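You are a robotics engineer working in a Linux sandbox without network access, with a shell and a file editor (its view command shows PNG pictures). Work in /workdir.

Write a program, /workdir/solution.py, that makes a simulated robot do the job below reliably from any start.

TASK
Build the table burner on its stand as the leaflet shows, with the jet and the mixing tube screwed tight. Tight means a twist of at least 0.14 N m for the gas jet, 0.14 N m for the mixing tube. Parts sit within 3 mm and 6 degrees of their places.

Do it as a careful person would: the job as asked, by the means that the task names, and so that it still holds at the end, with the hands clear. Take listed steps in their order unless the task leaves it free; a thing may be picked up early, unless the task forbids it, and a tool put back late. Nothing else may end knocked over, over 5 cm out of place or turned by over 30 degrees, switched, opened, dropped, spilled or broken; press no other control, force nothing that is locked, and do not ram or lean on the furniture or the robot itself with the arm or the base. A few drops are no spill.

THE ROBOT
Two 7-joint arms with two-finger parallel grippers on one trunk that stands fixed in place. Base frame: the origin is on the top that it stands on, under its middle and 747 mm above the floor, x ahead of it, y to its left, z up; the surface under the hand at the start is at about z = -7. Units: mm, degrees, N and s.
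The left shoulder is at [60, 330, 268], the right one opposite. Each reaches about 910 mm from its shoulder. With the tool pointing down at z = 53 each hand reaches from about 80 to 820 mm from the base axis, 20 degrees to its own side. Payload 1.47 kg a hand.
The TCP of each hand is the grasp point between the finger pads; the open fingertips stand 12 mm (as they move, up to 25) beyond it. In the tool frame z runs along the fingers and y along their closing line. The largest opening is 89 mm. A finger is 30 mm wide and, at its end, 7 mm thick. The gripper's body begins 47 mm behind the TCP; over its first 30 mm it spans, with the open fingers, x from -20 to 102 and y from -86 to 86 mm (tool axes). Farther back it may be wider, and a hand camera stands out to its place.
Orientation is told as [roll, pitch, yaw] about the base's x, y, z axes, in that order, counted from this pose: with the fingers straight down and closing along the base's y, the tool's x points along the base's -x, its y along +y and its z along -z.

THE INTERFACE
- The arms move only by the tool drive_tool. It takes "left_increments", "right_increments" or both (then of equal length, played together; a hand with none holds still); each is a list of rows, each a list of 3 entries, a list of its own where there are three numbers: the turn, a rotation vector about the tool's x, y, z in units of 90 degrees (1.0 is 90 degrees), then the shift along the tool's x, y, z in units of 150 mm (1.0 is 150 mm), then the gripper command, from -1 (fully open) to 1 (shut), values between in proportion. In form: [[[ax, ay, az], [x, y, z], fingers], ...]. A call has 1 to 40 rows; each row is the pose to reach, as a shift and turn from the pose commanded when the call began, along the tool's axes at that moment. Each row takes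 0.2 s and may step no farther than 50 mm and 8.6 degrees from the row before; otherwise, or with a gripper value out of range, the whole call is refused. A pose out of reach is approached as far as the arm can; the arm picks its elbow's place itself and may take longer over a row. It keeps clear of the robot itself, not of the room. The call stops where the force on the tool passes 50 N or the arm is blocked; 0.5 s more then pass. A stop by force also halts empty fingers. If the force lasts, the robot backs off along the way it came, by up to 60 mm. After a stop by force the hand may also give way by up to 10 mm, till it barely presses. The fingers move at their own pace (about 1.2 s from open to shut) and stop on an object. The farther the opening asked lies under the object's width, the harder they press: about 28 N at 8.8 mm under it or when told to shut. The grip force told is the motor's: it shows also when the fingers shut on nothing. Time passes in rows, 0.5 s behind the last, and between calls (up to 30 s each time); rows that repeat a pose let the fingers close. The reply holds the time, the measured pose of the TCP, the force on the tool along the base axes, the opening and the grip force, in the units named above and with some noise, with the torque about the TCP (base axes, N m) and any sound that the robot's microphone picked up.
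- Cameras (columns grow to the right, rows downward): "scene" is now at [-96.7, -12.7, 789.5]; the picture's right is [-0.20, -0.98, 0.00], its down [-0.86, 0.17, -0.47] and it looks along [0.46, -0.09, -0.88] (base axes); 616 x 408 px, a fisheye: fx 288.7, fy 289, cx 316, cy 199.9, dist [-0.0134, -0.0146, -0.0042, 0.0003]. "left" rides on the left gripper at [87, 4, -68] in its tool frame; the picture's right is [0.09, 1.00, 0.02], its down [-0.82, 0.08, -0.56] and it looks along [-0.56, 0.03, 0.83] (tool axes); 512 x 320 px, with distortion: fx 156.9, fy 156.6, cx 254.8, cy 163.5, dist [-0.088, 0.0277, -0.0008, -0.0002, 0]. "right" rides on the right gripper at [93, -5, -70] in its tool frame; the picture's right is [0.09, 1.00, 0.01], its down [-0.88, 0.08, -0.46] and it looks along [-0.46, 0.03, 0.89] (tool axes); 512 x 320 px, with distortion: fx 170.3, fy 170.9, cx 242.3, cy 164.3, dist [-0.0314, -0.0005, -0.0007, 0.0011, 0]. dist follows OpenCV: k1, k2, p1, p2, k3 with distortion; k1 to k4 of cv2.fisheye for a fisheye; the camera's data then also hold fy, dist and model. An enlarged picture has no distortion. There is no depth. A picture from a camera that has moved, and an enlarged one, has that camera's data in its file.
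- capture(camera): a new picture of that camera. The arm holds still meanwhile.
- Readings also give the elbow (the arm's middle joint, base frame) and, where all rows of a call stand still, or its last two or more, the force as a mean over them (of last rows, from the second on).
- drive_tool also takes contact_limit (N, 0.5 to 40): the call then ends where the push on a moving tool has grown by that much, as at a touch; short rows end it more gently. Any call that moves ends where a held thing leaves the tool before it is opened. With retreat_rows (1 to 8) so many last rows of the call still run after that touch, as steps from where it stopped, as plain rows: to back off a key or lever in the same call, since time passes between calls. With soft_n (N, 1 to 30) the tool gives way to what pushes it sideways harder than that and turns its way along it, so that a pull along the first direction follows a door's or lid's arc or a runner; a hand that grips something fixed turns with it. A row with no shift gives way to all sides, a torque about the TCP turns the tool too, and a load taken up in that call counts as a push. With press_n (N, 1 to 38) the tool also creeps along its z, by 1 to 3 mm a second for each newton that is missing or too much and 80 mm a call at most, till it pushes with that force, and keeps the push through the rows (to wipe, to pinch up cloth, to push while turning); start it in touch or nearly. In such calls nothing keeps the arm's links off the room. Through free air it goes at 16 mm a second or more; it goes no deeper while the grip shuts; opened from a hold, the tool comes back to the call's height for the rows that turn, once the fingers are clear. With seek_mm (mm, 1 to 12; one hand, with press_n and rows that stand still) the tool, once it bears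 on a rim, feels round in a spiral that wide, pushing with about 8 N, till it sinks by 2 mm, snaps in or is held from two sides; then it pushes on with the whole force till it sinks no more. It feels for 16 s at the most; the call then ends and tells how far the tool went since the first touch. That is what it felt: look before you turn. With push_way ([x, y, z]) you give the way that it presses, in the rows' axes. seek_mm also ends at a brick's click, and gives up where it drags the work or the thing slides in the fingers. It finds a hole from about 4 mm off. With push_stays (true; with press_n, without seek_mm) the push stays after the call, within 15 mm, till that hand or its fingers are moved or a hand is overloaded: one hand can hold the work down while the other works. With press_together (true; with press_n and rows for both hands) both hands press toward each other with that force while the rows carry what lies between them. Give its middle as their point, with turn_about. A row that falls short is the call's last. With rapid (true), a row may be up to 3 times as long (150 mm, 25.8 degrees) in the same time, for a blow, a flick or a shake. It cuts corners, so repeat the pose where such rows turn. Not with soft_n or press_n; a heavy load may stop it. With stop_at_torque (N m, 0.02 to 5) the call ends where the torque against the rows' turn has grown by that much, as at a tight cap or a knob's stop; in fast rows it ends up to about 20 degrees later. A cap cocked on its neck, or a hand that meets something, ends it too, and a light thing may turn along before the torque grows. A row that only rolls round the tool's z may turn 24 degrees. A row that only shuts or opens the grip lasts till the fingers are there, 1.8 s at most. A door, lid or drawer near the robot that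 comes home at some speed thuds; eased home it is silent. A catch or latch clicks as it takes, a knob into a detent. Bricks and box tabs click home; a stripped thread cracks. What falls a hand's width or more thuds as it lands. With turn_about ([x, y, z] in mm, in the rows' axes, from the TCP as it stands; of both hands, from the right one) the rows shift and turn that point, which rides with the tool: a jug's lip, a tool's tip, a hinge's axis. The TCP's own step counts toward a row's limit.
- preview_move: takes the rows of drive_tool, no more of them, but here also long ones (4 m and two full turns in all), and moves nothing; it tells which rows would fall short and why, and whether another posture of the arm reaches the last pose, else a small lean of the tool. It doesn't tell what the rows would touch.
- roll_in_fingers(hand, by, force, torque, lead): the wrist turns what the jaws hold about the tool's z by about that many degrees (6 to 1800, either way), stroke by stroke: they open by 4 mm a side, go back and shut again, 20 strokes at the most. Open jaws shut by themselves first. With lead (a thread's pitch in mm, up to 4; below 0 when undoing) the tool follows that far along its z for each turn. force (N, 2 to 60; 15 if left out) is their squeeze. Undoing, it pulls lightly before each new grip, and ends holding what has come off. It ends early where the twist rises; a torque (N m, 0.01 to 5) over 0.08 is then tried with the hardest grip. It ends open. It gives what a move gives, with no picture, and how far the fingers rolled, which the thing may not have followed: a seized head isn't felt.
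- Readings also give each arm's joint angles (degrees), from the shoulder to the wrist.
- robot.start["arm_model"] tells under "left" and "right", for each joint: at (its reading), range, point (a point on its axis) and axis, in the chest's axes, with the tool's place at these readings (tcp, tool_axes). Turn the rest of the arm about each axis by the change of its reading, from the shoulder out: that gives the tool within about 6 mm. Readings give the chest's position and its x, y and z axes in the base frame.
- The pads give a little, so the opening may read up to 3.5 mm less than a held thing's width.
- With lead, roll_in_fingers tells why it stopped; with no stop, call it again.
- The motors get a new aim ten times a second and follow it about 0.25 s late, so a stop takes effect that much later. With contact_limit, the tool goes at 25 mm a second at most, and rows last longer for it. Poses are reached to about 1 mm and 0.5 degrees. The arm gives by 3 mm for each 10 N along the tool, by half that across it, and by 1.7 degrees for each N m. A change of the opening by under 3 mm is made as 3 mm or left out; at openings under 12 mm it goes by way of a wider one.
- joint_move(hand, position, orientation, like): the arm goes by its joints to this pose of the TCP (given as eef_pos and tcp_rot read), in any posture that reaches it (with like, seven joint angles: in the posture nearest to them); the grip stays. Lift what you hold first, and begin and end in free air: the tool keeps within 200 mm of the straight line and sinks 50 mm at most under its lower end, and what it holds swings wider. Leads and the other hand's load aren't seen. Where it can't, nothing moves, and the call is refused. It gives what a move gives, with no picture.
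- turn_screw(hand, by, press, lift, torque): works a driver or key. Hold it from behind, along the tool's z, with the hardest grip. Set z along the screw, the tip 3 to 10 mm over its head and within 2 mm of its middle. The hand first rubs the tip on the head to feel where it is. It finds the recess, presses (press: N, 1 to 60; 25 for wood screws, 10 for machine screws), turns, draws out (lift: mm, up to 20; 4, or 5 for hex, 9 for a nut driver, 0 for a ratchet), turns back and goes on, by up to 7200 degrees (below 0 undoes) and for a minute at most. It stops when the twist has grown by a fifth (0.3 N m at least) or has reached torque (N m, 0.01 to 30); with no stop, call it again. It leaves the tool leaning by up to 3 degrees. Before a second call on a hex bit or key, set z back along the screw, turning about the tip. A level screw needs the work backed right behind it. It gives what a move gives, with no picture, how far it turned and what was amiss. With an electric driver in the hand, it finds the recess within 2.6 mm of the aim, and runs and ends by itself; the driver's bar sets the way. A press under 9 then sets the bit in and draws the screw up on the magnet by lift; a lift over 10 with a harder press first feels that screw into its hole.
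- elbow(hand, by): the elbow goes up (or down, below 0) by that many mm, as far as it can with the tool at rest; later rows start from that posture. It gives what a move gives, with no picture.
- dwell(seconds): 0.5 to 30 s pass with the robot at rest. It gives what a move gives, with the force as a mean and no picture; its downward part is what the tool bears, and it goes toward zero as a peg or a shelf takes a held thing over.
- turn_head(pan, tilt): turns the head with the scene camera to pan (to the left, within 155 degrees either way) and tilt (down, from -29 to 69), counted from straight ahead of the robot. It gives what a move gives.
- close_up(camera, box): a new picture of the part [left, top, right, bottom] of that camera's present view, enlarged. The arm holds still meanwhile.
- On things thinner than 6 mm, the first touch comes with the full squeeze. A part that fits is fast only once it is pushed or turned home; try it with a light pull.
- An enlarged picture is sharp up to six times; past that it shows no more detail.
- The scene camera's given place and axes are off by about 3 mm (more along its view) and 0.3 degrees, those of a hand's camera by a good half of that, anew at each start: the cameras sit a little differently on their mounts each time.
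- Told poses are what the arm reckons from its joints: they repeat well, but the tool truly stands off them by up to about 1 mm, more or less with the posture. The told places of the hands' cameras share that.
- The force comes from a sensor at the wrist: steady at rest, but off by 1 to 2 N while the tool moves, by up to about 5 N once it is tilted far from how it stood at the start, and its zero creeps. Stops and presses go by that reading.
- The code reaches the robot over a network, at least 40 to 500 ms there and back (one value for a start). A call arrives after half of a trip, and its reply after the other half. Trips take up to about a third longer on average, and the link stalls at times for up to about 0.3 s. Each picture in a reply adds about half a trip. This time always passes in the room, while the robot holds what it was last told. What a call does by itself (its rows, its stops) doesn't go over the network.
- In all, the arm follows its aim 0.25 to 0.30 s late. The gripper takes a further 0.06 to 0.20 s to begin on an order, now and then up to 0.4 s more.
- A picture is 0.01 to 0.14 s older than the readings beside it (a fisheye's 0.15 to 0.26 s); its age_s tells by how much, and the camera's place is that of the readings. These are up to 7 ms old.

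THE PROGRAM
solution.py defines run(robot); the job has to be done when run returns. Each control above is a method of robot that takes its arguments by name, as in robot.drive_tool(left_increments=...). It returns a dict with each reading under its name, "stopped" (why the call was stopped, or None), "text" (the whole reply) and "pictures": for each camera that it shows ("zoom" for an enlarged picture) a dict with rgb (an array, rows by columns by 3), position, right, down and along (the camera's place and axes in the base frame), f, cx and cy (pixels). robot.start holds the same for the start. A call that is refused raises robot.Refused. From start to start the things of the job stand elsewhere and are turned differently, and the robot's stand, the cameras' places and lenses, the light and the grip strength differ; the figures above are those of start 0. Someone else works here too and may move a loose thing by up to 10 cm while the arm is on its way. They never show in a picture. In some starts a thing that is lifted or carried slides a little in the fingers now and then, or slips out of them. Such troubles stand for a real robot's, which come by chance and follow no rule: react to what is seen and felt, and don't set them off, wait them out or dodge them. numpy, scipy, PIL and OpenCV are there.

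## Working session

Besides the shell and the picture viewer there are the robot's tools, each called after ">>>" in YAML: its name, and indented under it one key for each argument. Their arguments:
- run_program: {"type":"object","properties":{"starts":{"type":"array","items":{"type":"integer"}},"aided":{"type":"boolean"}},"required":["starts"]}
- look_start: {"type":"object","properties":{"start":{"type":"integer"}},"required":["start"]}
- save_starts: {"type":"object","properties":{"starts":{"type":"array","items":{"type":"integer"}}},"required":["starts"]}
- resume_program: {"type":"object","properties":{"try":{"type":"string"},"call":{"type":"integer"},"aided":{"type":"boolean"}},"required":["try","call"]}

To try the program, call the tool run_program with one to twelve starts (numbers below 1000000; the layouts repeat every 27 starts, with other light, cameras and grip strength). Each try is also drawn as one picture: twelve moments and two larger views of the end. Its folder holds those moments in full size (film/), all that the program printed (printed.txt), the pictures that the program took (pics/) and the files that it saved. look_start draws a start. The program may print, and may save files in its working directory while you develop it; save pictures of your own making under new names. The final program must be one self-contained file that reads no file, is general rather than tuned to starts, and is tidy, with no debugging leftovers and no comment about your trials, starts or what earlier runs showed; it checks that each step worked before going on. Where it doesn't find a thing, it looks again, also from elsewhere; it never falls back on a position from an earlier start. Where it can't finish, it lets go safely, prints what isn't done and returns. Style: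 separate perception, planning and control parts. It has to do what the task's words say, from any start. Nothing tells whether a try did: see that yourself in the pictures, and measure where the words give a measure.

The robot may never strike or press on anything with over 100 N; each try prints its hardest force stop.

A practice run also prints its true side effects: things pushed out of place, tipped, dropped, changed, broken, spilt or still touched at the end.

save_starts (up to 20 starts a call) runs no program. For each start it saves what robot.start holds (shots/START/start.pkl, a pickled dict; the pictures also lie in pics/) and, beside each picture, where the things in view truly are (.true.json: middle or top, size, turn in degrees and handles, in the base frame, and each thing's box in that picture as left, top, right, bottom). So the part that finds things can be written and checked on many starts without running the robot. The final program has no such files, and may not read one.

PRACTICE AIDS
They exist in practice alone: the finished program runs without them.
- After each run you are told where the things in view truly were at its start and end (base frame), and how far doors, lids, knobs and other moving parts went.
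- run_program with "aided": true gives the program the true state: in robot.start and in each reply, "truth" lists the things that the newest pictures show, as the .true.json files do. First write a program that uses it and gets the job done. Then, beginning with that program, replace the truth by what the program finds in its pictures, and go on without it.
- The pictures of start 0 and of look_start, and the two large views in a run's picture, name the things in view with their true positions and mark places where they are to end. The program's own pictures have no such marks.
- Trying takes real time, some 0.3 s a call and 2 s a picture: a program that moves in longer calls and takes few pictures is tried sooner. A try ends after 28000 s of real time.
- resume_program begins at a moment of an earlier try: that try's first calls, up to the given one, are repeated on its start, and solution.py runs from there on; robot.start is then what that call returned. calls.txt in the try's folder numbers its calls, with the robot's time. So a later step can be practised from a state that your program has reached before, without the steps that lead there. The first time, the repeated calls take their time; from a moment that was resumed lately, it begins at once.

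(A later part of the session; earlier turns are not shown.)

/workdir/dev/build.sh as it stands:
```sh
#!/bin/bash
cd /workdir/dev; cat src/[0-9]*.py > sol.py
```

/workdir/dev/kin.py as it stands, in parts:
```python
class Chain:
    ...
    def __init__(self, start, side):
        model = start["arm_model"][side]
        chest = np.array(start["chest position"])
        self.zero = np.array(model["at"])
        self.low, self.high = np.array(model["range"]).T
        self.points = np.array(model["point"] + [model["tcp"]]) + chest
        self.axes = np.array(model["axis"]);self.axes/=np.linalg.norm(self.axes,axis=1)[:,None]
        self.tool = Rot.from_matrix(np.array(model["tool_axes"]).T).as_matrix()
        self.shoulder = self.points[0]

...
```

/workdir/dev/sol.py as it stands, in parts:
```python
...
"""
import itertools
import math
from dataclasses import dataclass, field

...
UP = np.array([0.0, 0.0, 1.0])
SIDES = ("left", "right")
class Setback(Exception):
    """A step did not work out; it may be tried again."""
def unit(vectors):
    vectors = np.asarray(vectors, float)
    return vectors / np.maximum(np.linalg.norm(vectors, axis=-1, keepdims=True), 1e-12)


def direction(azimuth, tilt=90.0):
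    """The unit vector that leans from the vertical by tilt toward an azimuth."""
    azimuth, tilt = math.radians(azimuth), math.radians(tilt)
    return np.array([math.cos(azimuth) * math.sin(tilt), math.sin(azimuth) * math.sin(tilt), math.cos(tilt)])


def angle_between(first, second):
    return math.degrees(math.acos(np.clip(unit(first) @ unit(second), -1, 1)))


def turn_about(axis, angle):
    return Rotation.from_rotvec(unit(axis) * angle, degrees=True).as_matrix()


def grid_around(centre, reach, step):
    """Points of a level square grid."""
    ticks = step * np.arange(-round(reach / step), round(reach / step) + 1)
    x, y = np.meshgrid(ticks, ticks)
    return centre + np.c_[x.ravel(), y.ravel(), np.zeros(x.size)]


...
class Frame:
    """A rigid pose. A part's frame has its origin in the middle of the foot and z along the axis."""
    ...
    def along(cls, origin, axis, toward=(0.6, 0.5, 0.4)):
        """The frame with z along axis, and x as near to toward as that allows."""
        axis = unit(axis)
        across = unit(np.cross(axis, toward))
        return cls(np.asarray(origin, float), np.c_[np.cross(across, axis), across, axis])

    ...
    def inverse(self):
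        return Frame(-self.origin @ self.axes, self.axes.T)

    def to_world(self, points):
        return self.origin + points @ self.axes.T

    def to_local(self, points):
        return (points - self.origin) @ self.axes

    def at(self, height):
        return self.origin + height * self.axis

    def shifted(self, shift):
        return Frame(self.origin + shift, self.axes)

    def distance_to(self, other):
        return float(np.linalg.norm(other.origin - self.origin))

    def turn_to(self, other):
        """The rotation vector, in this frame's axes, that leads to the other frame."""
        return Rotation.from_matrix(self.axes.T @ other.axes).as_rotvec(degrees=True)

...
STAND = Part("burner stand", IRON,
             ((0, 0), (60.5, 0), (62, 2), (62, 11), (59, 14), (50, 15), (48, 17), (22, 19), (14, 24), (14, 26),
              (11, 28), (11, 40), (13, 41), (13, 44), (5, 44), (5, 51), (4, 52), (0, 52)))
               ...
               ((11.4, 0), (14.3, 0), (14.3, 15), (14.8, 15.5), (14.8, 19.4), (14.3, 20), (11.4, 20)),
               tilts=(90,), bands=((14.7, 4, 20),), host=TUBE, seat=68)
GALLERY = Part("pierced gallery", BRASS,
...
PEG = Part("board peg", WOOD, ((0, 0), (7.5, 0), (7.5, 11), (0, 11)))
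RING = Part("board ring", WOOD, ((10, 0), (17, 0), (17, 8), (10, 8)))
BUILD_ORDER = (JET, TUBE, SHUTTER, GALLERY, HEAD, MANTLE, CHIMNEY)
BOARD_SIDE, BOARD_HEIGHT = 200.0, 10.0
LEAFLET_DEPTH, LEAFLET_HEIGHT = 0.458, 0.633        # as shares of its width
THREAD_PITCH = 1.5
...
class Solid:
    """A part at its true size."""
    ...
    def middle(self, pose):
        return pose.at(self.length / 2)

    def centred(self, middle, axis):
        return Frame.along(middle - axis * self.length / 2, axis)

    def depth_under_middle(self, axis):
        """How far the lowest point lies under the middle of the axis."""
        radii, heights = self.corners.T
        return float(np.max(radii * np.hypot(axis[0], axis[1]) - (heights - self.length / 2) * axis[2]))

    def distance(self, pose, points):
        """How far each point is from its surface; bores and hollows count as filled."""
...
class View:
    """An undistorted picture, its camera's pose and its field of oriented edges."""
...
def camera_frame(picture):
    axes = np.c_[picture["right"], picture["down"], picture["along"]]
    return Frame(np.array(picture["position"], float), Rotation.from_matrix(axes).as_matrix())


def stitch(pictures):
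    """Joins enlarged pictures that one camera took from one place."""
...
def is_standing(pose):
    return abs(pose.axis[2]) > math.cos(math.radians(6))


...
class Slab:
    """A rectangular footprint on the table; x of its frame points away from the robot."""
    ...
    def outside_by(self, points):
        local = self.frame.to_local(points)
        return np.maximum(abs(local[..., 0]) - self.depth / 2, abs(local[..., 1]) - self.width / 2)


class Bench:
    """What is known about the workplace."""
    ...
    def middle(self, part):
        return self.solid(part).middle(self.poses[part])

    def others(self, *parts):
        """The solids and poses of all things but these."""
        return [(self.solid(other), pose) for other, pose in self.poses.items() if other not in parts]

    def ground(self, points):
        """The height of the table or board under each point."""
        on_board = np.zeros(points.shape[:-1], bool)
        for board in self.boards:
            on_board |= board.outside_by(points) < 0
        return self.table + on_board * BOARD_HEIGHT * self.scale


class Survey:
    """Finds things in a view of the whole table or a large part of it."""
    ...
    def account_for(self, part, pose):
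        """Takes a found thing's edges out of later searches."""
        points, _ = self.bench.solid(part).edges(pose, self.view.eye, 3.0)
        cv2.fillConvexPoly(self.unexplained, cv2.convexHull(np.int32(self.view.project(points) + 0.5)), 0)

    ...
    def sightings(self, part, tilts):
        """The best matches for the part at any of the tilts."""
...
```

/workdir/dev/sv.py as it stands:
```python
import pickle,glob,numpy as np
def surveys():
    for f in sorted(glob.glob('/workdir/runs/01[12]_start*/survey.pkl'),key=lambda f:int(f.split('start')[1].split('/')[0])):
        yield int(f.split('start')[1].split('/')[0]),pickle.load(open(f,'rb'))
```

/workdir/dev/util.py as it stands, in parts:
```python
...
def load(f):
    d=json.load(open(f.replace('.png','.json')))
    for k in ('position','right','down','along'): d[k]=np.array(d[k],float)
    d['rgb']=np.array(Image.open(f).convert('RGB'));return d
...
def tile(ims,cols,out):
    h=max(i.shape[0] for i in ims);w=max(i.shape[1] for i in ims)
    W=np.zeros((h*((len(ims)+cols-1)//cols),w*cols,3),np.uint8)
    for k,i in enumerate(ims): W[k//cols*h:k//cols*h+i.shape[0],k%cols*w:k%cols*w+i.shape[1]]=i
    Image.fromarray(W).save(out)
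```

```bash
cd /workdir/dev && cat > src/40_planning.py <<'E'
# ----------------------------------------------------------------------------------------------
# Planning: grasps, places, postures and routes that keep the arm clear of everything.
# ----------------------------------------------------------------------------------------------

FULL_OPENING = 89.0
JAW_PLAY = 14.0             # how much wider than a part the jaws are as they come and go
PAD_HALF_WIDTH, PAD_LENGTH = 15.0, 38.0
PARK_POSTURE = (35, -50, -42, 128, -30, 95)


def fingertip_reach(opening):
    """How far the fingertips stand beyond the TCP; they swing on links as they shut."""
    return math.sqrt(55 ** 2 - (opening / 2 - 9) ** 2) - 30


def finger_points(opening, tip):
    """Points on the edges and faces of both fingers, in the tool frame."""
    section = [(thickness, back) for back in (0, 5) for thickness in (0, 7)]
    section += [(thickness, back) for back in (11, 20, 30, 40, 52) for thickness in (0, 15)]
    return np.array([(x, side * (opening / 2 + thickness), tip - back) for side in (-1, 1)
                     for x in np.linspace(-PAD_HALF_WIDTH, PAD_HALF_WIDTH, 5) for thickness, back in section])


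def hand_balls(opening, tip):
    """Balls (x, y, z, radius) that cover the hand, in the tool frame."""
    knuckles = [(x, side * (opening / 2 + out), z, 18) for side in (-1, 1) for x in (-6, 6)
                for out, z in ((12, -35), (26, -50), (26, -70), (12, -90))]
    palm = [(0, y, -76, 28) for y in (-25, 0, 25)]
    camera = [(x, 0, z, 27) for x, z in ((45, -76), (68, -70), (88, -64), (88, -84), (70, -110), (50, -130))]
    body = [(0, 0, z, 58) for z in (-125, -165, -205)]
    return np.r_[np.pad(finger_points(opening, tip), ((0, 0), (0, 1))), knuckles, palm, camera, body]


def solid_balls(solid, pose):
    """Balls that cover a held part."""
    rings = [(radius * math.cos(angle), radius * math.sin(angle), height)
             for share in (0, 0.33, 0.67) for radius, height in solid.corners + share * solid.sides
             for angle in np.radians(range(0, 360, 45))]
    return np.pad(pose.to_world(np.unique(np.round(np.array(rings) / 4) * 4, axis=0)), ((0, 0), (0, 1)))


def tool_down(origin, yaw):
    return Frame.along(origin, -UP, -direction(yaw))


class Chain:
    """The kinematics of one arm. All methods work on batches of postures."""
    WILLINGNESS = np.array([1, 1, 0.3, 1, 1, 1, 6])     # how readily each joint moves in a search
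    MARGINS = np.array([12, 8, 12, 2, 12, 8, 18])       # kept from the ends of each joint's range

    def __init__(self, model, chest):
        self.zero = np.array(model["at"])
        self.low, self.high = np.array(model["range"]).T
        self.points = chest.to_world(np.array(model["point"] + [model["tcp"]]))
        self.axes = unit(model["axis"]) @ chest.axes.T
        self.tool_axes = chest.axes @ Rotation.from_matrix(np.array(model["tool_axes"]).T).as_matrix()
        self.shoulder = self.points[0]

    def forward(self, postures):
        """The joints' places with the TCP as the last, the joints' axes, and the tool's axes."""
        angles = np.radians(np.atleast_2d(postures) - self.zero)
        turn = np.tile(np.eye(3), (len(angles), 1, 1))
        points, axes = [np.tile(self.shoulder, (len(angles), 1))], []
        for k, axis in enumerate(self.axes):
            axes.append(turn @ axis)
            cross, angle = np.cross(np.eye(3), axis), angles[:, k, None, None]
            turn = turn @ (np.eye(3) + np.sin(angle) * cross + (1 - np.cos(angle)) * (cross @ cross))
            points.append(points[-1] + turn @ (self.points[k + 1] - self.points[k]))
        return np.stack(points, 1), np.stack(axes, 1), turn

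    def tool(self, posture):
        points, _, axes = self.forward(posture)
        return Frame(points[0, -1], axes[0])

    def seeds(self, tool):
        """Postures to search from: facing the tool, with the elbow swung to various places."""
        x, y, _ = tool.at(-250) - self.shoulder
        facing = math.degrees(math.atan2(y, x)) * self.axes[0, 2]
        lean = np.interp(math.hypot(x, y), (150, 650), (-25, 50))
        return [(facing - 0.8 * swing, lean, swing, 145 - lean, 0, 45, 0) for swing in (0, -35, 35, -75, 75)]

    def solve(self, tools, seeds):
        """The posture for each tool frame that is found from its seed, and its strain; infinite where it fails."""
        origins, axes = np.array([tool.origin for tool in tools]), np.array([tool.axes for tool in tools])
        postures = np.array(seeds, float)
        for _ in range(22):
            points, joint_axes, tool_axes = self.forward(postures)
            turns = Rotation.from_matrix(axes @ tool_axes.transpose(0, 2, 1)).as_rotvec()
            misses = np.c_[(origins - points[:, -1]) / 300, turns]
            effects = np.dstack([np.cross(joint_axes, points[:, -1:] - points[:, :-1]) / 300, joint_axes])
            willing = effects * self.WILLINGNESS[:, None] ** 2
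            system = effects.transpose(0, 2, 1) @ willing + 0.002 * np.eye(6)
            steps = np.degrees(willing @ np.linalg.solve(system, misses[..., None]))[..., 0]
            steps[:, :6] /= np.maximum(abs(steps[:, :6]).max(1, keepdims=True) / 25, 1)
            postures[:, :6] = np.clip(postures + steps, self.low, self.high)[:, :6]
            postures[:, 6] = (postures[:, 6] + steps[:, 6] + 180) % 360 - 180
        room = np.minimum(postures - self.low, self.high - postures) - self.MARGINS
        agility = np.linalg.svd(effects, compute_uv=False)[:, -1]
        strain = np.exp(-np.maximum(room, 0) / 12).sum(1) + 0.15 / (agility + 1e-6)
        strain += (postures[:, 2] / 100) ** 2 + (postures[:, 4] / 130) ** 2
        good = (np.linalg.norm(misses, axis=1) < 0.004) & (room.min(1) > 0) & (agility > 0.08)
        return postures, np.where(good, strain, np.inf)


class Room:
    """Distances to all that the arm must not touch."""
    FLOOR_GAIN = 5.0        # heights are known well, so a gap over the table or a board counts this many times
    SIDE_ROOM = 340.0       # how far the arms may go outward of their shoulders
    MAST_RADIUS, BASE_RADIUS, PLATE_SIDE = 90.0, 72.0, 160.0

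    def __init__(self, bench, shoulders, without=()):
        self.bench, self.shoulders, self.things = bench, shoulders, bench.others(*without)

    def _furniture(self, points):
        """The leaflet, the wall that it leans on, and the bounds at the sides."""
        leaflet = self.bench.leaflet
        x, y, z = leaflet.frame.to_local(points).T
        slope = unit((-LEAFLET_HEIGHT, 0.9 * LEAFLET_DEPTH))
        yield np.max([slope[0] * (x + leaflet.depth / 2) + slope[1] * z, abs(y) - leaflet.width / 2,
                      z - LEAFLET_HEIGHT * leaflet.width], axis=0)
        corners = leaflet.frame.to_world(np.array([(leaflet.depth, side * leaflet.width, 0) for side in (-1, 1)]) / 2)
        yield np.max(corners[:, 0] - 0.15 * abs(points[:, 1:2] - corners[:, 1]), axis=1) - points[:, 0]
        yield abs(self.shoulders[0][1]) + self.SIDE_ROOM - abs(points[:, 1])

    def _robot(self, points):
        """The camera mast, and the arms' columns on their plates."""
        yield np.linalg.norm(points[:, :2], axis=1) - self.MAST_RADIUS
        for shoulder in self.shoulders:
            offset = points - shoulder
            yield np.maximum(np.linalg.norm(offset[:, :2], axis=1), offset[:, 2]) - self.BASE_RADIUS
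            yield np.maximum(abs(offset[:, :2]).max(1) - self.PLATE_SIDE / 2, self.FLOOR_GAIN * points[:, 2])

    def _floor(self, points, radii):
        over_table = points[:, 2] - radii - self.bench.table
        yield self.FLOOR_GAIN * over_table
        for board in self.bench.boards:
            over_board = over_table - BOARD_HEIGHT * self.bench.scale
            yield np.maximum(board.outside_by(points) - radii, self.FLOOR_GAIN * over_board)

    def gaps(self, centres, radii, far=60.0):
        """The least gap, up to far, for each line of balls."""
        points = centres.reshape(-1, 3)
        radii = np.broadcast_to(radii, centres.shape[:-1]).ravel()
        gaps = np.min([*self._furniture(points), *self._robot(points)], axis=0) - radii
        gaps = np.min([gaps, *self._floor(points, radii)], axis=0, initial=far)
        for solid, pose in self.things:
            apart = np.linalg.norm(points - solid.middle(pose), axis=1) - math.hypot(solid.radius, solid.length / 2)
            near = apart - radii < gaps
            gaps[near] = np.minimum(gaps[near], solid.distance(pose, points[near]) - radii[near])
        return gaps.reshape(len(centres), -1).min(1)

    def hand_gaps(self, tools, balls):
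        return self.gaps(np.array([tool.to_world(balls[:, :3]) for tool in tools]), balls[:, 3])

    def arm_gaps(self, chain, postures, balls):
        """The least gap of arm and hand in each posture, counting the arm's own shoulder housing."""
        points, axes, tool_axes = chain.forward(postures)
        links = np.stack([points[:, 2], points[:, 6]] + [points[:, 3] + share * (points[:, 4] - points[:, 3])
                                                         for share in np.linspace(0, 1, 5)], 1)
        hand = points[:, -1:] + balls[:, :3] @ tool_axes.transpose(0, 2, 1)
        centres, radii = np.concatenate([links, hand], 1), np.r_[[62.0] * links.shape[1], balls[:, 3]]
        housing = chain.shoulder - 70 * axes[:, 1] * chain.axes[0, 2]
        own = np.min(np.linalg.norm(centres - housing[:, None], axis=2) - radii, axis=1) - self.BASE_RADIUS
        return np.minimum(self.gaps(centres, radii), own)


@dataclass
class Grip:
    """How the jaws hold a part."""
    width: float
    in_hand: Frame          # the part's frame in the tool frame
    cost: float = 0.0

    @property
    def from_above(self):
        return angle_between(self.in_hand.axis, -UP) < 8


@dataclass
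class Move:
    """Go by the joints to the entry, and from there in a straight line to the goal."""
    side: str
    posture: np.ndarray
    entry: Frame
    goal: Frame
    cost: float
    grip: Grip = None


def crowding(gaps):
    """What it costs to work with so little room."""
    return np.where(gaps > 0, 8 * np.exp(-np.maximum(gaps, 0) / 5) + np.exp(-np.maximum(gaps, 0) / 25), np.inf)


def grips_from_above(part, scale):
    """Grips along the axis; off the pads' middle where something stands close by."""
    radius, low, _ = scale * np.array(part.bands[0])
    foot = low + fingertip_reach(2 * radius)
    return [Grip(2 * radius, Frame.along((offset, 0, foot), -UP, (1, 0, 0)), 0.15 * abs(offset))
            for offset in (0, -7, 7)]


def slanted_grips(part, scale, slants):
    """Grips in which the axis crosses the pads at a slant, with a long enough line of contact."""
    solid, grips = Solid(part, scale), []
    for band, slant, offset, bite in itertools.product(part.bands, slants, (-7, 0, 7), (4, 8, 14, 22)):
        radius, low, high = scale * np.array(band)
        tip, axis = fingertip_reach(2 * radius), -direction(0, slant)
        in_hand = Frame.along(np.array([offset, 0, tip - bite]) - axis * (low + high) / 2, axis, (0, 1, 0))
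        x, _, z = in_hand.to_world(np.arange(low, high)[:, None] * UP).T
        contact = np.sum((abs(x) < PAD_HALF_WIDTH - 1) & (z < tip - 1) & (z > tip - PAD_LENGTH))
        balls = hand_balls(2 * radius, tip)
        if contact >= 7 and np.min(solid.distance(in_hand, balls[:, :3]) - balls[:, 3]) > -0.5:
            grips.append(Grip(2 * radius, in_hand, 18 / contact + 2 / bite))
    return grips


class Planner:
    """Chooses moves from the bench as it is known and the postures in which the arms stand."""
    STAND_OFF, TRAVEL_GAP = 55.0, 22.0

    def __init__(self, bench, chains, postures):
        self.bench, self.chains, self.postures = bench, chains, postures

    def room(self, *without):
        return Room(self.bench, [chain.shoulder for chain in self.chains.values()], without)

    def _moves(self, side, entries, goals, costs, balls, room):
        """The moves that this arm can make, cheapest first, each with the index of its goal."""
        chain = self.chains[side]
        options = [(k, seed) for k in np.argsort(costs)[:150] if np.isfinite(costs[k])
                   for seed in chain.seeds(goals[k])]
        if not options:
            return []
        indices, seeds = zip(*options)
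        at_goal, goal_strain = chain.solve([goals[k] for k in indices], seeds)
        at_entry, entry_strain = chain.solve([entries[k] for k in indices], at_goal)
        totals = np.take(costs, indices) + np.maximum(goal_strain, entry_strain)
        totals += np.linalg.norm(at_entry - self.postures(side), axis=1) / 250
        totals[abs(at_entry - at_goal).max(1) > 50] = np.inf
        alive = np.flatnonzero(np.isfinite(totals))
        if len(alive):
            totals[alive] += 0.5 * crowding(room.arm_gaps(chain, at_goal[alive], balls[balls[:, 3] > 0]))
            totals[alive] += 0.5 * crowding(room.arm_gaps(chain, at_entry[alive], balls))
        moves = {}
        for option in np.argsort(totals):
            k = indices[option]
            if np.isfinite(totals[option]) and k not in moves:
                moves[k] = Move(side, at_entry[option], entries[k], goals[k], totals[option])
        return list(moves.items())

    def viewpoint(self, side, tools):
        """The cheapest way to one of the tool frames, or None."""
        room, balls = self.room(), hand_balls(FULL_OPENING, fingertip_reach(FULL_OPENING))
        moves = self._moves(side, tools, tools, crowding(room.hand_gaps(tools, balls) - 20), balls, room)
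        return moves[0][1] if moves else None

    def _grasps(self, part, sides, options):
        """Moves for the (grip, frame of the part) options, cheapest first."""
        solid, room, found = self.bench.solid(part), self.room(part), []
        for width in {grip.width for grip, _ in options}:
            grips, frames = zip(*(option for option in options if option[0].width == width))
            tip = fingertip_reach(width)
            balls = hand_balls(width + JAW_PLAY, tip)
            goals = [frame @ grip.in_hand.inverse() for grip, frame in zip(grips, frames)]
            overlaps = [tip - solid.middle(grip.in_hand)[2] + solid.depth_under_middle(grip.in_hand.axis)
                        for grip in grips]
            entries = [goal.shifted(-goal.axis * (overlap + self.STAND_OFF)) for goal, overlap in zip(goals, overlaps)]
            gaps = np.min([room.hand_gaps([goal.shifted(share * (entry.origin - goal.origin))
                                           for goal, entry in zip(goals, entries)], balls)
                           for share in (0, 0.3, 0.65)], axis=0)
            costs = crowding(gaps) + [grip.cost + 4 * abs(goal.axes[2, 1]) for grip, goal in zip(grips, goals)]
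            for side in sides:
                found += [replace(move, grip=grips[k]) for k, move in
                          self._moves(side, entries, goals, costs, balls, room)]
        return sorted(found, key=lambda move: move.cost)

    def grasps(self, part, sides):
        """Ways to take the part: from above for fitting if it stands, else at a slant to stand it up elsewhere."""
        pose, scale = self.bench.poses[part], self.bench.scale
        if is_standing(pose):
            frames = [Frame.along(pose.origin, pose.axis, direction(yaw)) for yaw in range(0, 360, 10)]
            if pose.axis[2] > 0:
                yield from self._grasps(part, sides, list(itertools.product(grips_from_above(part, scale), frames)))
            frames, slants = frames[::2], (-40, -25, 25, 40)
        else:
            level = unit(np.cross(UP, pose.axis))
            frames = [Frame.along(pose.origin, pose.axis, turn_about(pose.axis, flip + roll) @ level)
                      for flip in (0, 180) for roll in (-20, 0, 20)]
            slants = [sign * slant for sign in (-1, 1) for slant in (10, 25, 35, 45, 55, 65, 75)]
        options = [(grip, frame) for grip, frame in itertools.product(slanted_grips(part, scale, slants), frames)
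                   if (frame.axes @ grip.in_hand.axes[2])[2] < -0.35]
        for move in self._grasps(part, sides, options)[:40]:
            if self.set_downs(part, move.side, move.grip):
                yield move

    def _placings(self, part, side, grip, feet, yaws, rise):
        room = self.room(part)
        balls = hand_balls(grip.width + JAW_PLAY, fingertip_reach(grip.width))
        goals = [Frame.along(foot, UP, direction(yaw)) @ grip.in_hand.inverse() for foot in feet for yaw in yaws]
        entries = [goal.shifted(rise * UP) for goal in goals]
        gaps = np.minimum(room.hand_gaps(goals, balls),
                          room.hand_gaps([goal.shifted(-self.STAND_OFF * goal.axis) for goal in goals], balls))
        return [move for _, move in self._moves(side, entries, goals, crowding(gaps - 4), balls, room)]

    def free_spots(self, part, side):
        """Level places with room all round, within easy reach of the arm."""
        bench = self.bench
        spots = grid_around(np.array([330.0, 0, 0]), 450, 15)
        reach = np.linalg.norm((spots - self.chains[side].shoulder)[:, :2], axis=1)
        spots, reach = spots[spots[:, 0] > 170], reach[spots[:, 0] > 170]
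        spots[:, 2] = bench.ground(spots)
        costs = -self.room(part).gaps((spots + 25 * UP)[:, None], 0, far=100) + 0.2 * abs(reach - 380)
        for board in bench.boards:
            costs[abs(board.outside_by(spots)) < bench.solid(part).radius + 20] = np.inf
        chosen = []
        for _ in range(4):
            chosen.append(spots[np.argmin(costs)])
            costs[np.linalg.norm(spots - chosen[-1], axis=1) < 60] += 100
        return chosen

    def set_downs(self, part, side, grip):
        """Ways to stand the held part on a free spot."""
        return self._placings(part, side, grip, self.free_spots(part, side), range(0, 360, 20), 45)

    def hovers(self, part, side, grip, foot):
        """Ways to hold the part upright with its foot at a place over the stand."""
        return self._placings(part, side, grip, [foot], range(0, 360, 10), 25)

    def _passable(self, chain, start, goal, balls, room, least):
        steps = np.linspace(start, goal, math.ceil(abs(goal - start).max() / 2.5) + 2)
        tcps = chain.forward(steps)[0][:, -1]
        detour = np.linalg.norm(tcps - np.linspace(tcps[0], tcps[-1], len(tcps)), axis=1).max()
        if detour > 150 or tcps[:, 2].min() < min(tcps[0, 2], tcps[-1, 2]) - 30:
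            return False
        gaps = room.arm_gaps(chain, steps, balls)
        from_ends = np.minimum(gaps[0] + 2 * np.arange(len(gaps)), gaps[-1] + 2 * np.arange(len(gaps))[::-1])
        return bool(np.all(gaps >= np.minimum(from_ends - 6, least)))

    def route(self, side, goal, balls, *without):
        """Postures that lead to the goal in joint moves, with up to two stopovers."""
        chain, room, start = self.chains[side], self.room(*without), self.postures(side)
        ends = [start, goal, (start + goal) / 2]
        raised = [(chain.tool(end).shifted(np.array(shift)), end) for end in ends
                  for shift in ((0, 0, 70), (0, 0, 160), (-70, 0, 110), (70, 0, 110), (0, 0, 260))]
        stopovers = list(chain.solve(*zip(*raised))[0])
        stopovers += [np.r_[swing, PARK_POSTURE[1:], end[6]] for swing in (35, 70) for end in ends]
        stopovers = list(itertools.compress(stopovers, room.arm_gaps(chain, stopovers, balls) > self.TRAVEL_GAP))
        nodes = [start, goal] + stopovers
        paths = [(0, *via, 1) for count in range(3) for via in itertools.permutations(range(2, len(nodes)), count)]
        paths.sort(key=lambda path: sum(20 + np.linalg.norm(nodes[a] - nodes[b]) for a, b in zip(path, path[1:])))
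        passable = functools.cache(lambda a, b, least: self._passable(chain, nodes[a], nodes[b], balls, room, least))
        for least, path in itertools.product((self.TRAVEL_GAP, 6), paths):
            if all(passable(a, b, least) for a, b in zip(path, path[1:])):
                return [nodes[k] for k in path[1:]]
        raise Setback(f"the {side} arm has no clear way")


E
cat > src/50_control.py <<'E'
# ----------------------------------------------------------------------------------------------
# Control: the calls to the robot, and what its replies tell.
# ----------------------------------------------------------------------------------------------

TOOL_AT_ZERO = np.diag([-1.0, 1.0, -1.0])


class Camera:
    """Takes enlarged pictures of places in the room."""

    def __init__(self, robot, name):
        self.robot, self.name, self.lens = robot, name, robot.start["pictures"][name]
        self.correction = Frame(np.zeros(3))

    def enlarge(self, frame, points):
        """A picture that takes in all the points, with the camera standing at frame."""
        local = frame.to_local(points)
        off_axis = np.minimum(np.arctan2(np.hypot(local[:, 0], local[:, 1]), local[:, 2]), 1.1)
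        radius = off_axis if self.lens["model"] == "fisheye" else np.tan(off_axis)
        radius = radius * (1 + self.lens["dist"][0] * np.minimum(radius, 1) ** 2)
        pixels = (self.lens["cx"], self.lens["cy"]) + self.lens["f"] * radius[:, None] * unit(local[:, :2])
        size = np.array(self.lens["rgb"].shape[1::-1])
        low = np.clip(pixels.min(0), 0, size - 24)
        box = [int(edge) for edge in (*low, *np.clip(pixels.max(0), low + 24, size))]
        return self.robot.close_up(camera=self.name, box=box)["pictures"]["zoom"]


class Arm:
    """One arm with its gripper and hand camera."""

    def __init__(self, robot, side):
        start = robot.start
        self.robot, self.side, self.camera = robot, side, Camera(robot, side)
        self.chain = Chain(start["arm_model"][side],
                           Frame(np.array(start["chest position"]), np.array(start["chest axes"]).T))
        self._read(start)
        self.asked_opening = self.opening
        self.mount = self.tool.inverse() @ camera_frame(self.camera.lens)

    def _read(self, reply):
        """Takes in a reply's readings; returns why the call was stopped, if it was."""
        def reading(name):
            return np.array(reply[f"{self.side}_{name}"], float)

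        turn = Rotation.from_euler("xyz", reading("tcp_rot"), degrees=True).as_matrix()
        self.tool = Frame(reading("eef_pos"), turn @ TOOL_AT_ZERO)
        self.posture, self.force = reading("joint angles"), reading("ft_force")
        self.opening, self.squeeze = float(reading("grip_width")), float(reading("grasp_force"))
        return reply["stopped"]

    def _call(self, control, **arguments):
        try:
            return self._read(control(**arguments))
        except self.robot.Refused as refusal:
            raise Setback(f"the robot refused a move: {refusal}") from refusal

    def _rows(self, goal, step):
        shift, turn = self.tool.to_local(goal.origin), self.tool.turn_to(goal)
        count = int(np.clip(math.ceil(max(np.linalg.norm(shift) / step, np.linalg.norm(turn) / 6)), 1, 38))
        fingers = float(np.clip(1 - 2 * self.asked_opening / FULL_OPENING, -1, 1))
        return [[(turn * share / 90).tolist(), (shift * share / 150).tolist(), fingers]
                for share in np.arange(1, count + 1) / count]

    def _drive(self, rows, **options):
        return self._call(self.robot.drive_tool, **{f"{self.side}_increments": rows}, **options)

    def can_glide(self, goal):
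        reply = self.robot.preview_move(**{f"{self.side}_increments": self._rows(goal, 30)})
        return "fall short" not in reply["text"]

    def glide(self, goal, step=25.0):
        """Moves the tool in a straight line through free air."""
        rows = self._rows(goal, step)
        stopped = self._drive(rows + rows[-1:])
        if stopped or self.tool.distance_to(goal) > 4:
            raise Setback(f"the {self.side} hand fell short: {stopped}")

    def feel(self, goal, force, step):
        """Moves the tool in a straight line, but stops at a push of that force; tells whether it did."""
        rows = self._rows(goal, step)
        return bool(self._drive(rows + rows[-1:], contact_limit=force))

    def swing(self, posture):
        """Goes to a posture by the joints."""
        goal = self.chain.tool(posture)
        orientation = Rotation.from_matrix(goal.axes @ TOOL_AT_ZERO).as_euler("xyz", degrees=True)
        stopped = self._call(self.robot.joint_move, hand=self.side, position=goal.origin.tolist(),
                             orientation=orientation.tolist(), like=[float(angle) for angle in posture])
        if stopped or self.tool.distance_to(goal) > 10:
            raise Setback(f"the {self.side} arm was stopped on its way: {stopped}")

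    def set_opening(self, opening):
        self.asked_opening = min(opening, FULL_OPENING)
        self._drive(self._rows(self.tool, 1) * 3)

    def press(self, force, rows=6, **options):
        """Pushes along the fingers with that force."""
        self._drive(self._rows(self.tool, 1) * rows, press_n=force, **options)

    def screw(self, angle, torque):
        """Turns what stands between the jaws on its thread; tells whether the twist rose to the torque."""
        stopped = self._call(self.robot.roll_in_fingers, hand=self.side, by=angle, torque=torque, lead=THREAD_PITCH)
        self.asked_opening = self.opening
        return "rose to the torque" in (stopped or "")

    def look(self, point, radius):
        """A view of the ball with that radius round the point."""
        frame = self.tool @ self.mount
        facing = Frame.along(point, point - frame.origin, frame.axes[:, 0])
        corners = facing.to_world(grid_around(np.zeros(3), radius, radius))
        return View(self.camera.enlarge(frame, corners), self.camera.correction)


E
sed -i 's/^import itertools/import functools\nimport itertools/; s/from dataclasses import dataclass, field/from dataclasses import dataclass, field, replace/' src/10_head.py
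sed -i 's/bands=((14.7, 4, 20),)/bands=((14.7, 10, 20),)/' src/20_catalog.py
./build.sh
cat > t5.py <<'E'
from sol import *
from sv import surveys
import time,pickle,sys
np.set_printoptions(precision=0,suppress=True,linewidth=200)
GT=pickle.load(open('gt.pkl','rb'))
def setup(n,s):
    v=View(stitch(s['z4']));T={t['name']:t for t in s['truth']}
    b=Bench();b.scale=T['burner stand']['size'][0]/124;b.table=T['burner stand']['foot_top_z'][0]
    L=T['table burner leaflet'];b.leaflet=Slab(Frame(np.r_[L['centre'][:2],b.table],turn_about(UP,L['yaw']+90)),L['size'][1],L['size'][0])
    b.boards=[Slab(Frame(np.r_[B['centre'][:2],b.table],turn_about(UP,B['yaw'])),200*b.scale,200*b.scale) for B in [x for x in s['truth'] if 'board' in x['name']][-2:]]
    off=np.r_[(GT[n,STAND.name][0]-T['burner stand']['centre'])[:2],0]
    S=Survey(v,b)
    for part in (STAND,)+BUILD_ORDER:
        t=T[part.name];a=GT[n,part.name][1];a=direction(math.degrees(math.atan2(a[1],a[0])),t['tilt']);so=b.solid(part);c=np.array(t['centre'],float)
        lvl=c[2]-so.depth_under_middle(a)-b.table
        if abs(lvl)<2: c[2]-=lvl
        elif abs(lvl-10*b.scale)<2: c[2]-=lvl-10*b.scale
        b.poses[part]=so.centred(c,a);S.account_for(part,Frame.along(*GT[n,part.name]))
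    for part in (RING,PEG): b.poses[part]=max(S.sightings(part,[0]),key=lambda x:x.score).pose.shifted(-off)
    st=s['start'];ch={sd:Chain(st['arm_model'][sd],Frame(np.array(st['chest position']))) for sd in SIDES}
    q={sd:np.array(s[sd][sd+'_joint angles']) for sd in SIDES}
    return b,Planner(b,ch,q.get),q
if __name__=='__main__':
  for n,s in itertools.islice(surveys(),int(sys.argv[1]),None,2):
    b,P,q=setup(n,s);line=[]
    for part in BUILD_ORDER:
        t0=time.time();m=next(P.grasps(part,SIDES),None);t1=time.time()
        if m is None: print(n,part.name,'NONE',round(t1-t0,1));continue
        try: r=len(P.route(m.side,m.posture,hand_balls(89,12)))
        except Setback: r='X'
        if m.grip.from_above and m.cost<4.5 and r!='X': line.append(f'{m.side[0]}{m.cost:.1f}/{r}');continue
        sd=P.set_downs(part,m.side,m.grip)[0]
        print(n,part.name,m.side,f'cost {m.cost:.1f} grip {m.grip.cost:.1f} w {m.grip.width:.0f} slant {angle_between(m.grip.in_hand.axis,-UP):.0f} tilt {angle_between(m.goal.axis,-UP):.0f} camup {m.goal.axes[2,0]:.1f} roll {m.goal.axes[2,1]:.1f}',m.posture,'route',r,f'sd {sd.cost:.1f} t {t1-t0:.1f} {time.time()-t1:.1f}')
    print(n,*line)
E
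export OMP_NUM_THREADS=1 OPENBLAS_NUM_THREADS=1; (timeout 500 python3 -u t5.py 0 > o0.txt 2>&1 &  timeout 500 python3 -u t5.py 1 > o1.txt 2>&1; wait); cat o0.txt o1.txt | sort -n -s | cut -c1-190
```

```text
0 gas jet NONE 0.5
0 mixing tube NONE 0.3
0 air shutter NONE 0.7
0 pierced gallery NONE 0.6
0 clay burner head NONE 0.6
0 tall mantle NONE 0.5
0 glass chimney NONE 0.7
0
1 gas jet NONE 0.5
1 mixing tube NONE 0.4
1 air shutter NONE 0.7
1 pierced gallery NONE 0.4
1 clay burner head NONE 0.7
1 tall mantle NONE 0.5
1 glass chimney NONE 0.7
1
3 gas jet NONE 0.4
3 mixing tube NONE 0.4
3 air shutter NONE 0.7
3 pierced gallery NONE 0.6
3 clay burner head NONE 0.6
3 tall mantle NONE 0.5
3 glass chimney NONE 0.6
3
4 gas jet NONE 0.5
4 mixing tube NONE 0.6
4 air shutter NONE 0.7
4 pierced gallery NONE 0.7
4 clay burner head NONE 0.6
4 tall mantle NONE 0.4
4 glass chimney NONE 0.6
4
5 gas jet NONE 0.5
5 mixing tube NONE 0.5
5 air shutter NONE 0.6
5 pierced gallery NONE 0.7
5 clay burner head NONE 0.6
5 tall mantle NONE 0.5
5 glass chimney NONE 0.7
5
6 gas jet NONE 0.6
6 mixing tube NONE 0.4
6 air shutter NONE 0.7
6 pierced gallery NONE 0.6
6 clay burner head NONE 0.6
6 tall mantle NONE 0.4
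6 glass chimney NONE 0.2
6
7 gas jet NONE 0.5
7 mixing tube NONE 0.5
7 air shutter NONE 0.6
7 pierced gallery NONE 0.7
7 clay burner head NONE 0.7
7 tall mantle NONE 0.5
7 glass chimney NONE 0.7
7
8 gas jet NONE 0.5
8 mixing tube NONE 0.4
8 air shutter NONE 0.7
8 pierced gallery NONE 0.7
8 clay burner head NONE 0.6
8 tall mantle NONE 0.4
8 glass chimney NONE 0.7
8
9 gas jet NONE 0.5
9 mixing tube NONE 0.3
9 air shutter NONE 0.7
9 pierced gallery NONE 0.7
9 clay burner head NONE 0.7
9 tall mantle NONE 0.5
9 glass chimney NONE 0.7
9
10 gas jet NONE 0.6
10 mixing tube NONE 0.5
10 air shutter NONE 0.7
10 pierced gallery NONE 0.7
10 clay burner head NONE 0.7
10 tall mantle NONE 0.5
10 glass chimney NONE 0.3
10
11 gas jet NONE 0.6
11 mixing tube NONE 0.5
11 air shutter NONE 0.7
11 pierced gallery NONE 0.7
11 clay burner head NONE 0.6
11 tall mantle NONE 0.5
11 glass chimney NONE 0.7
11
13 gas jet NONE 0.5
13 mixing tube NONE 0.3
13 air shutter NONE 0.7
13 pierced gallery NONE 0.4
13 clay burner head NONE 0.2
13 tall mantle NONE 0.4
13 glass chimney NONE 0.7
13
42 gas jet NONE 0.5
42 mixing tube NONE 0.4
42 air shutter NONE 0.6
42 pierced gallery NONE 0.4
42 clay burner head NONE 0.7
42 tall mantle NONE 0.5
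42 glass chimney NONE 0.6
42
43 gas jet NONE 0.4
43 mixing tube NONE 0.4
43 air shutter NONE 0.7
43 pierced gallery NONE 0.7
43 clay burner head NONE 0.7
43 tall mantle NONE 0.4
43 glass chimney NONE 0.3
43
45 gas jet NONE 0.5
45 mixing tube NONE 0.4
45 air shutter NONE 0.7
45 pierced gallery NONE 0.6
45 clay burner head NONE 0.6
45 tall mantle NONE 0.4
45 glass chimney NONE 0.6
45
46 gas jet NONE 0.4
46 mixing tube NONE 0.4
46 air shutter NONE 0.7
46 pierced gallery NONE 0.6
46 clay burner head NONE 0.6
46 tall mantle NONE 0.5
46 glass chimney NONE 0.3
46
47 gas jet NONE 0.5
47 mixing tube NONE 0.3
47 air shutter NONE 0.7
47 pierced gallery NONE 0.6
47 clay burner head NONE 0.6
47 tall mantle NONE 0.4
47 glass chimney NONE 0.6
47
49 gas jet NONE 0.5
49 mixing tube NONE 0.4
49 air shutter NONE 0.6
49 pierced gallery NONE 0.6
49 clay burner head NONE 0.7
49 tall mantle NONE 0.4
49 glass chimney NONE 0.6
49
50 gas jet NONE 0.5
50 mixing tube NONE 0.2
50 air shutter NONE 0.6
50 pierced gallery NONE 0.6
50 clay burner head NONE 0.6
50 tall mantle NONE 0.4
50 glass chimney NONE 0.6
50
51 gas jet NONE 0.5
51 mixing tube NONE 0.4
51 air shutter NONE 0.6
51 pierced gallery NONE 0.6
51 clay burner head NONE 0.7
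51 tall mantle NONE 0.4
51 glass chimney NONE 0.6
51
52 gas jet NONE 0.4
52 mixing tube NONE 0.3
52 air shutter NONE 0.6
52 pierced gallery NONE 0.6
52 clay burner head NONE 0.5
52 tall mantle NONE 0.4
52 glass chimney NONE 0.6
52
53 gas jet NONE 0.5
53 mixing tube NONE 0.4
53 air shutter NONE 0.7
53 pierced gallery NONE 0.6
53 clay burner head NONE 0.7
53 tall mantle NONE 0.5
53 glass chimney NONE 0.7
53
```

```bash
cd /workdir/dev && sed -i 's/return np.stack(points, 1), np.stack(axes, 1), turn$/return np.stack(points, 1), np.stack(axes, 1), turn @ self.tool_axes/' src/40_planning.py && ./build.sh
export OMP_NUM_THREADS=1 OPENBLAS_NUM_THREADS=1; (timeout 500 python3 -u t5.py 0 > o0.txt 2>&1 &  timeout 500 python3 -u t5.py 1 > o1.txt 2>&1; wait); cat o0.txt o1.txt | sort -n -s | cut -c1-190 | head -70
```

```text
0 mixing tube right cost 6.2 grip 1.8 w 17 slant 45 tilt 53 camup 0.8 roll 0.0 [ -6.  64.  63. 131. -41.   1. -46.] route X sd 1.3 t 0.4 1.4
0 clay burner head left cost 5.3 grip 1.1 w 23 slant 0 tilt 0 camup 0.0 roll 0.0 [  65.   18.    0.  114.   -0.   48. -135.] route 2 sd 1.1 t 0.1 0.1
0 r2.6/2 r1.6/2 r1.4/2 l2.8/2 r1.1/1
1 mixing tube left cost 3.7 grip 1.4 w 17 slant 75 tilt 27 camup -0.5 roll -0.0 [  7.  26.   0. 104.   4.  77.   6.] route 1 sd 1.9 t 0.5 0.1
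1 pierced gallery left cost 2.6 grip 1.3 w 60 slant 35 tilt 10 camup 0.2 roll 0.0 [ -10.   -8.   -0.  144.   14.   46. -112.] route 1 sd 1.2 t 0.5 0.1
1 tall mantle right cost 5.2 grip 1.1 w 31 slant 0 tilt 0 camup 0.0 roll 0.0 [-41. -40.  33. 162.  25.  56. -29.] route 1 sd 3.0 t 0.2 0.1
1 r2.2/2 r1.6/1 r1.9/1 r1.0/1
3 mixing tube left cost 4.5 grip 1.4 w 16 slant 75 tilt 27 camup -0.5 roll -0.0 [ 55.  10.  -1. 128. -23.  62. -35.] route 1 sd 1.9 t 0.6 0.1
3 tall mantle right cost 8.2 grip 2.5 w 30 slant 25 tilt 25 camup -0.4 roll 0.0 [-28.  -6.  -0. 139.   1.  71.   1.] route 1 sd 10.0 t 0.7 0.1
3 r3.7/2 r1.3/2 l1.6/1 r3.3/1 r1.0/1
4 mixing tube right cost 2.9 grip 1.4 w 16 slant 75 tilt 4 camup -0.1 roll -0.0 [60. 33. -0. 90. -0. 61. -2.] route 2 sd 3.2 t 0.7 0.1
4 clay burner head left cost 5.1 grip 0.0 w 21 slant 0 tilt 0 camup 0.0 roll 0.0 [ 54.  51.  32.  67. -26.  69. -25.] route 3 sd 1.2 t 0.2 0.2
4 r2.8/2 r1.5/2 r1.6/2 l3.2/2 r1.2/1
5 mixing tube left cost 7.3 grip 2.0 w 23 slant 25 tilt 61 camup 0.9 roll 0.0 [ -63.   40.   66.  137.   -1.   78. -138.] route 2 sd 1.2 t 1.4 0.2
5 tall mantle left cost 7.7 grip 2.8 w 31 slant 25 tilt 25 camup 0.4 roll 0.0 [ 63.  36.   3.  90.  25.  39. -62.] route 2 sd 8.3 t 0.6 0.1
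5 r2.3/2 r3.8/1 r1.8/2 r2.6/1 r1.1/1
6 mixing tube NONE 1.2
6 glass chimney NONE 0.2
6 r2.2/1 r1.3/2 r2.5/2 r1.5/1 l3.7/2
7 mixing tube left cost 12.1 grip 2.0 w 23 slant 35 tilt 63 camup 0.9 roll 0.0 [-106.   48.   65.  132.  -12.   88. -138.] route 2 sd 1.6 t 1.0 0.1
7 air shutter left cost 4.8 grip 2.5 w 30 slant 25 tilt 25 camup -0.4 roll 0.0 [-27. -14.  -0. 154.  11.  64.  16.] route 1 sd 1.7 t 0.7 0.1
7 r2.6/2 l1.6/1 l1.6/1 l2.9/2 r1.1/1
8 mixing tube NONE 0.7
8 r2.5/2 r1.7/2 l1.7/1 r1.3/1 r3.4/1 r1.0/1
9 mixing tube NONE 0.6
9 glass chimney right cost 4.6 grip 1.1 w 50 slant 0 tilt 0 camup 0.0 roll 0.0 [  35.  -77.  -53.  152.  -52.   94. -107.] route 1 sd 1.1 t 0.2 0.1
9 r2.3/2 r1.5/2 r1.6/2 l2.2/2 r2.5/1
10 mixing tube left cost 5.5 grip 1.6 w 23 slant 75 tilt 23 camup -0.4 roll -0.0 [ 56. -28. -33. 159. -35.  66. -28.] route 1 sd 2.4 t 0.9 0.1
10 glass chimney left cost 4.4 grip 1.1 w 52 slant 65 tilt 25 camup -0.4 roll 0.0 [  66.   57.   -2.   54.  -24.   62. -102.] route 2 sd 2.0 t 0.5 0.1
10 r2.6/2 r1.7/2 r1.4/2 l1.4/2 l2.4/2
11 mixing tube right cost 5.4 grip 1.9 w 23 slant 35 tilt 55 camup 0.8 roll 0.0 [ 27.  63.  45.  92. -14.  -7. -38.] route 2 sd 1.3 t 0.8 0.1
11 pierced gallery left cost 6.5 grip 1.1 w 62 slant 0 tilt 0 camup 0.0 roll 0.0 [-27. -31.   0. 165.   0.  46.  13.] route 1 sd 1.2 t 0.2 0.1
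11 r2.6/2 r1.7/2 l2.5/3 r2.4/1 l1.0/1
13 mixing tube NONE 0.3
13 pierced gallery right cost 3.6 grip 1.3 w 55 slant 75 tilt 30 camup 0.5 roll 0.0 [ 69.  43.  -5.  80. -33.  48.  85.] route 2 sd 4.1 t 0.6 0.1
13 clay burner head NONE 0.3
13 r2.7/2 r1.6/2 l2.8/2 r1.1/1
42 mixing tube NONE 1.2
42 air shutter right cost 4.6 grip 1.1 w 29 slant 0 tilt 0 camup 0.0 roll 0.0 [ 59.  13.   0. 125.  -0.  42. -31.] route 1 sd 1.5 t 0.3 0.1
42 pierced gallery right cost 3.1 grip 1.4 w 57 slant 65 tilt 20 camup 0.3 roll 0.0 [ 66.  33.   2.  95.  14.  35. -37.] route 2 sd 2.7 t 0.5 0.1
42 tall mantle left cost 5.3 grip 1.1 w 30 slant 0 tilt 0 camup 0.0 roll 0.0 [ 68.  61.  -0.  39.   0.  80. -22.] route 2 sd 3.3 t 0.2 0.1
42 r2.4/2 r2.1/1 r1.1/1
43 mixing tube left cost 7.1 grip 2.0 w 21 slant 35 tilt 52 camup 0.8 roll 0.0 [ -4.  19.  -7. 171. -44. -60.  -6.] route 2 sd 1.6 t 1.1 0.1
43 glass chimney left cost 2.8 grip 0.8 w 47 slant 65 tilt 25 camup 0.4 roll 0.0 [  48.   46.   35.   76.   -9.   85. -140.] route 2 sd 4.2 t 0.5 0.1
43 r2.3/2 r1.6/2 r1.9/2 l1.5/2 r2.9/1
45 mixing tube NONE 0.9
45 r3.5/2 r2.5/2 r2.0/2 l2.3/3 l2.2/1 r1.1/1
46 mixing tube NONE 1.2
46 glass chimney left cost 5.2 grip 1.2 w 46 slant 75 tilt 25 camup -0.2 roll 0.3 [ 54.  50.   0.  59.  -2.  95. -58.] route 2 sd 1.8 t 0.4 0.1
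46 r2.6/2 r1.6/2 l1.9/1 l1.3/2 l3.5/2
47 mixing tube left cost 11.2 grip 1.8 w 16 slant 45 tilt 53 camup 0.8 roll 0.0 [  39.  -15.  -97.  157.   53.   49. -147.] route 1 sd 1.5 t 0.4 0.1
47 r2.6/2 r1.8/2 l3.0/1 l2.4/3 l2.8/2 l2.2/2
49 mixing tube left cost 8.7 grip 1.8 w 17 slant 55 tilt 43 camup -0.7 roll -0.0 [-58.  -8.  -1. 155.  34.  68.  27.] route 1 sd 2.1 t 0.8 0.1
49 r2.4/2 r1.7/2 l1.4/1 l3.7/2 l3.4/2 l1.3/2
50 mixing tube NONE 0.3
50 r2.3/2 r1.8/1 l1.3/1 l3.7/2 r2.4/1 r1.0/1
51 mixing tube left cost 6.5 grip 1.8 w 16 slant 55 tilt 43 camup 0.7 roll -0.0 [ -55.   24.   36.  121.   21.   68. -139.] route 1 sd 4.0 t 0.7 0.1
51 glass chimney right cost 1.7 grip 0.6 w 49 slant 40 tilt 40 camup -0.6 roll 0.0 [ 23.  -5.   0. 133. -17.  89. -21.] route 1 sd 1.2 t 0.8 0.1
51 r2.5/2 r1.3/2 l1.5/1 l3.2/2 l3.5/2
52 mixing tube left cost 11.4 grip 1.7 w 21 slant 75 tilt 23 camup -0.4 roll -0.0 [-32.  -2.   0. 143.  23.  55.  39.] route 1 sd 8.7 t 0.3 0.1
52 pierced gallery left cost 3.1 grip 1.3 w 54 slant 25 tilt 25 camup -0.4 roll 0.0 [-22. -18.  -0. 153.   3.  70.   6.] route 1 sd 1.6 t 0.7 0.1
52 clay burner head left cost 5.2 grip 1.1 w 21 slant 0 tilt 0 camup 0.0 roll 0.0 [ 70.  30.   0.  96.  -0.  54. -90.] route 2 sd 1.3 t 0.1 0.1
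52 r2.7/2 r2.7/2 r3.5/1 l1.4/2
53 mixing tube right cost 5.7 grip 1.6 w 23 slant 75 tilt 23 camup -0.4 roll -0.0 [ 48.  44.  31.  84. -52.  55. -93.] route 2 sd 5.1 t 0.8 0.1
53 tall mantle right cost 4.5 grip 0.0 w 31 slant 0 tilt 0 camup 0.0 roll 0.0 [ -34.  -40.   32.  163.   25.   55. -113.] route 1 sd 3.2 t 0.2 0.1
53 r2.3/2 r1.2/2 l1.4/1 l1.9/2 l1.1/2
```

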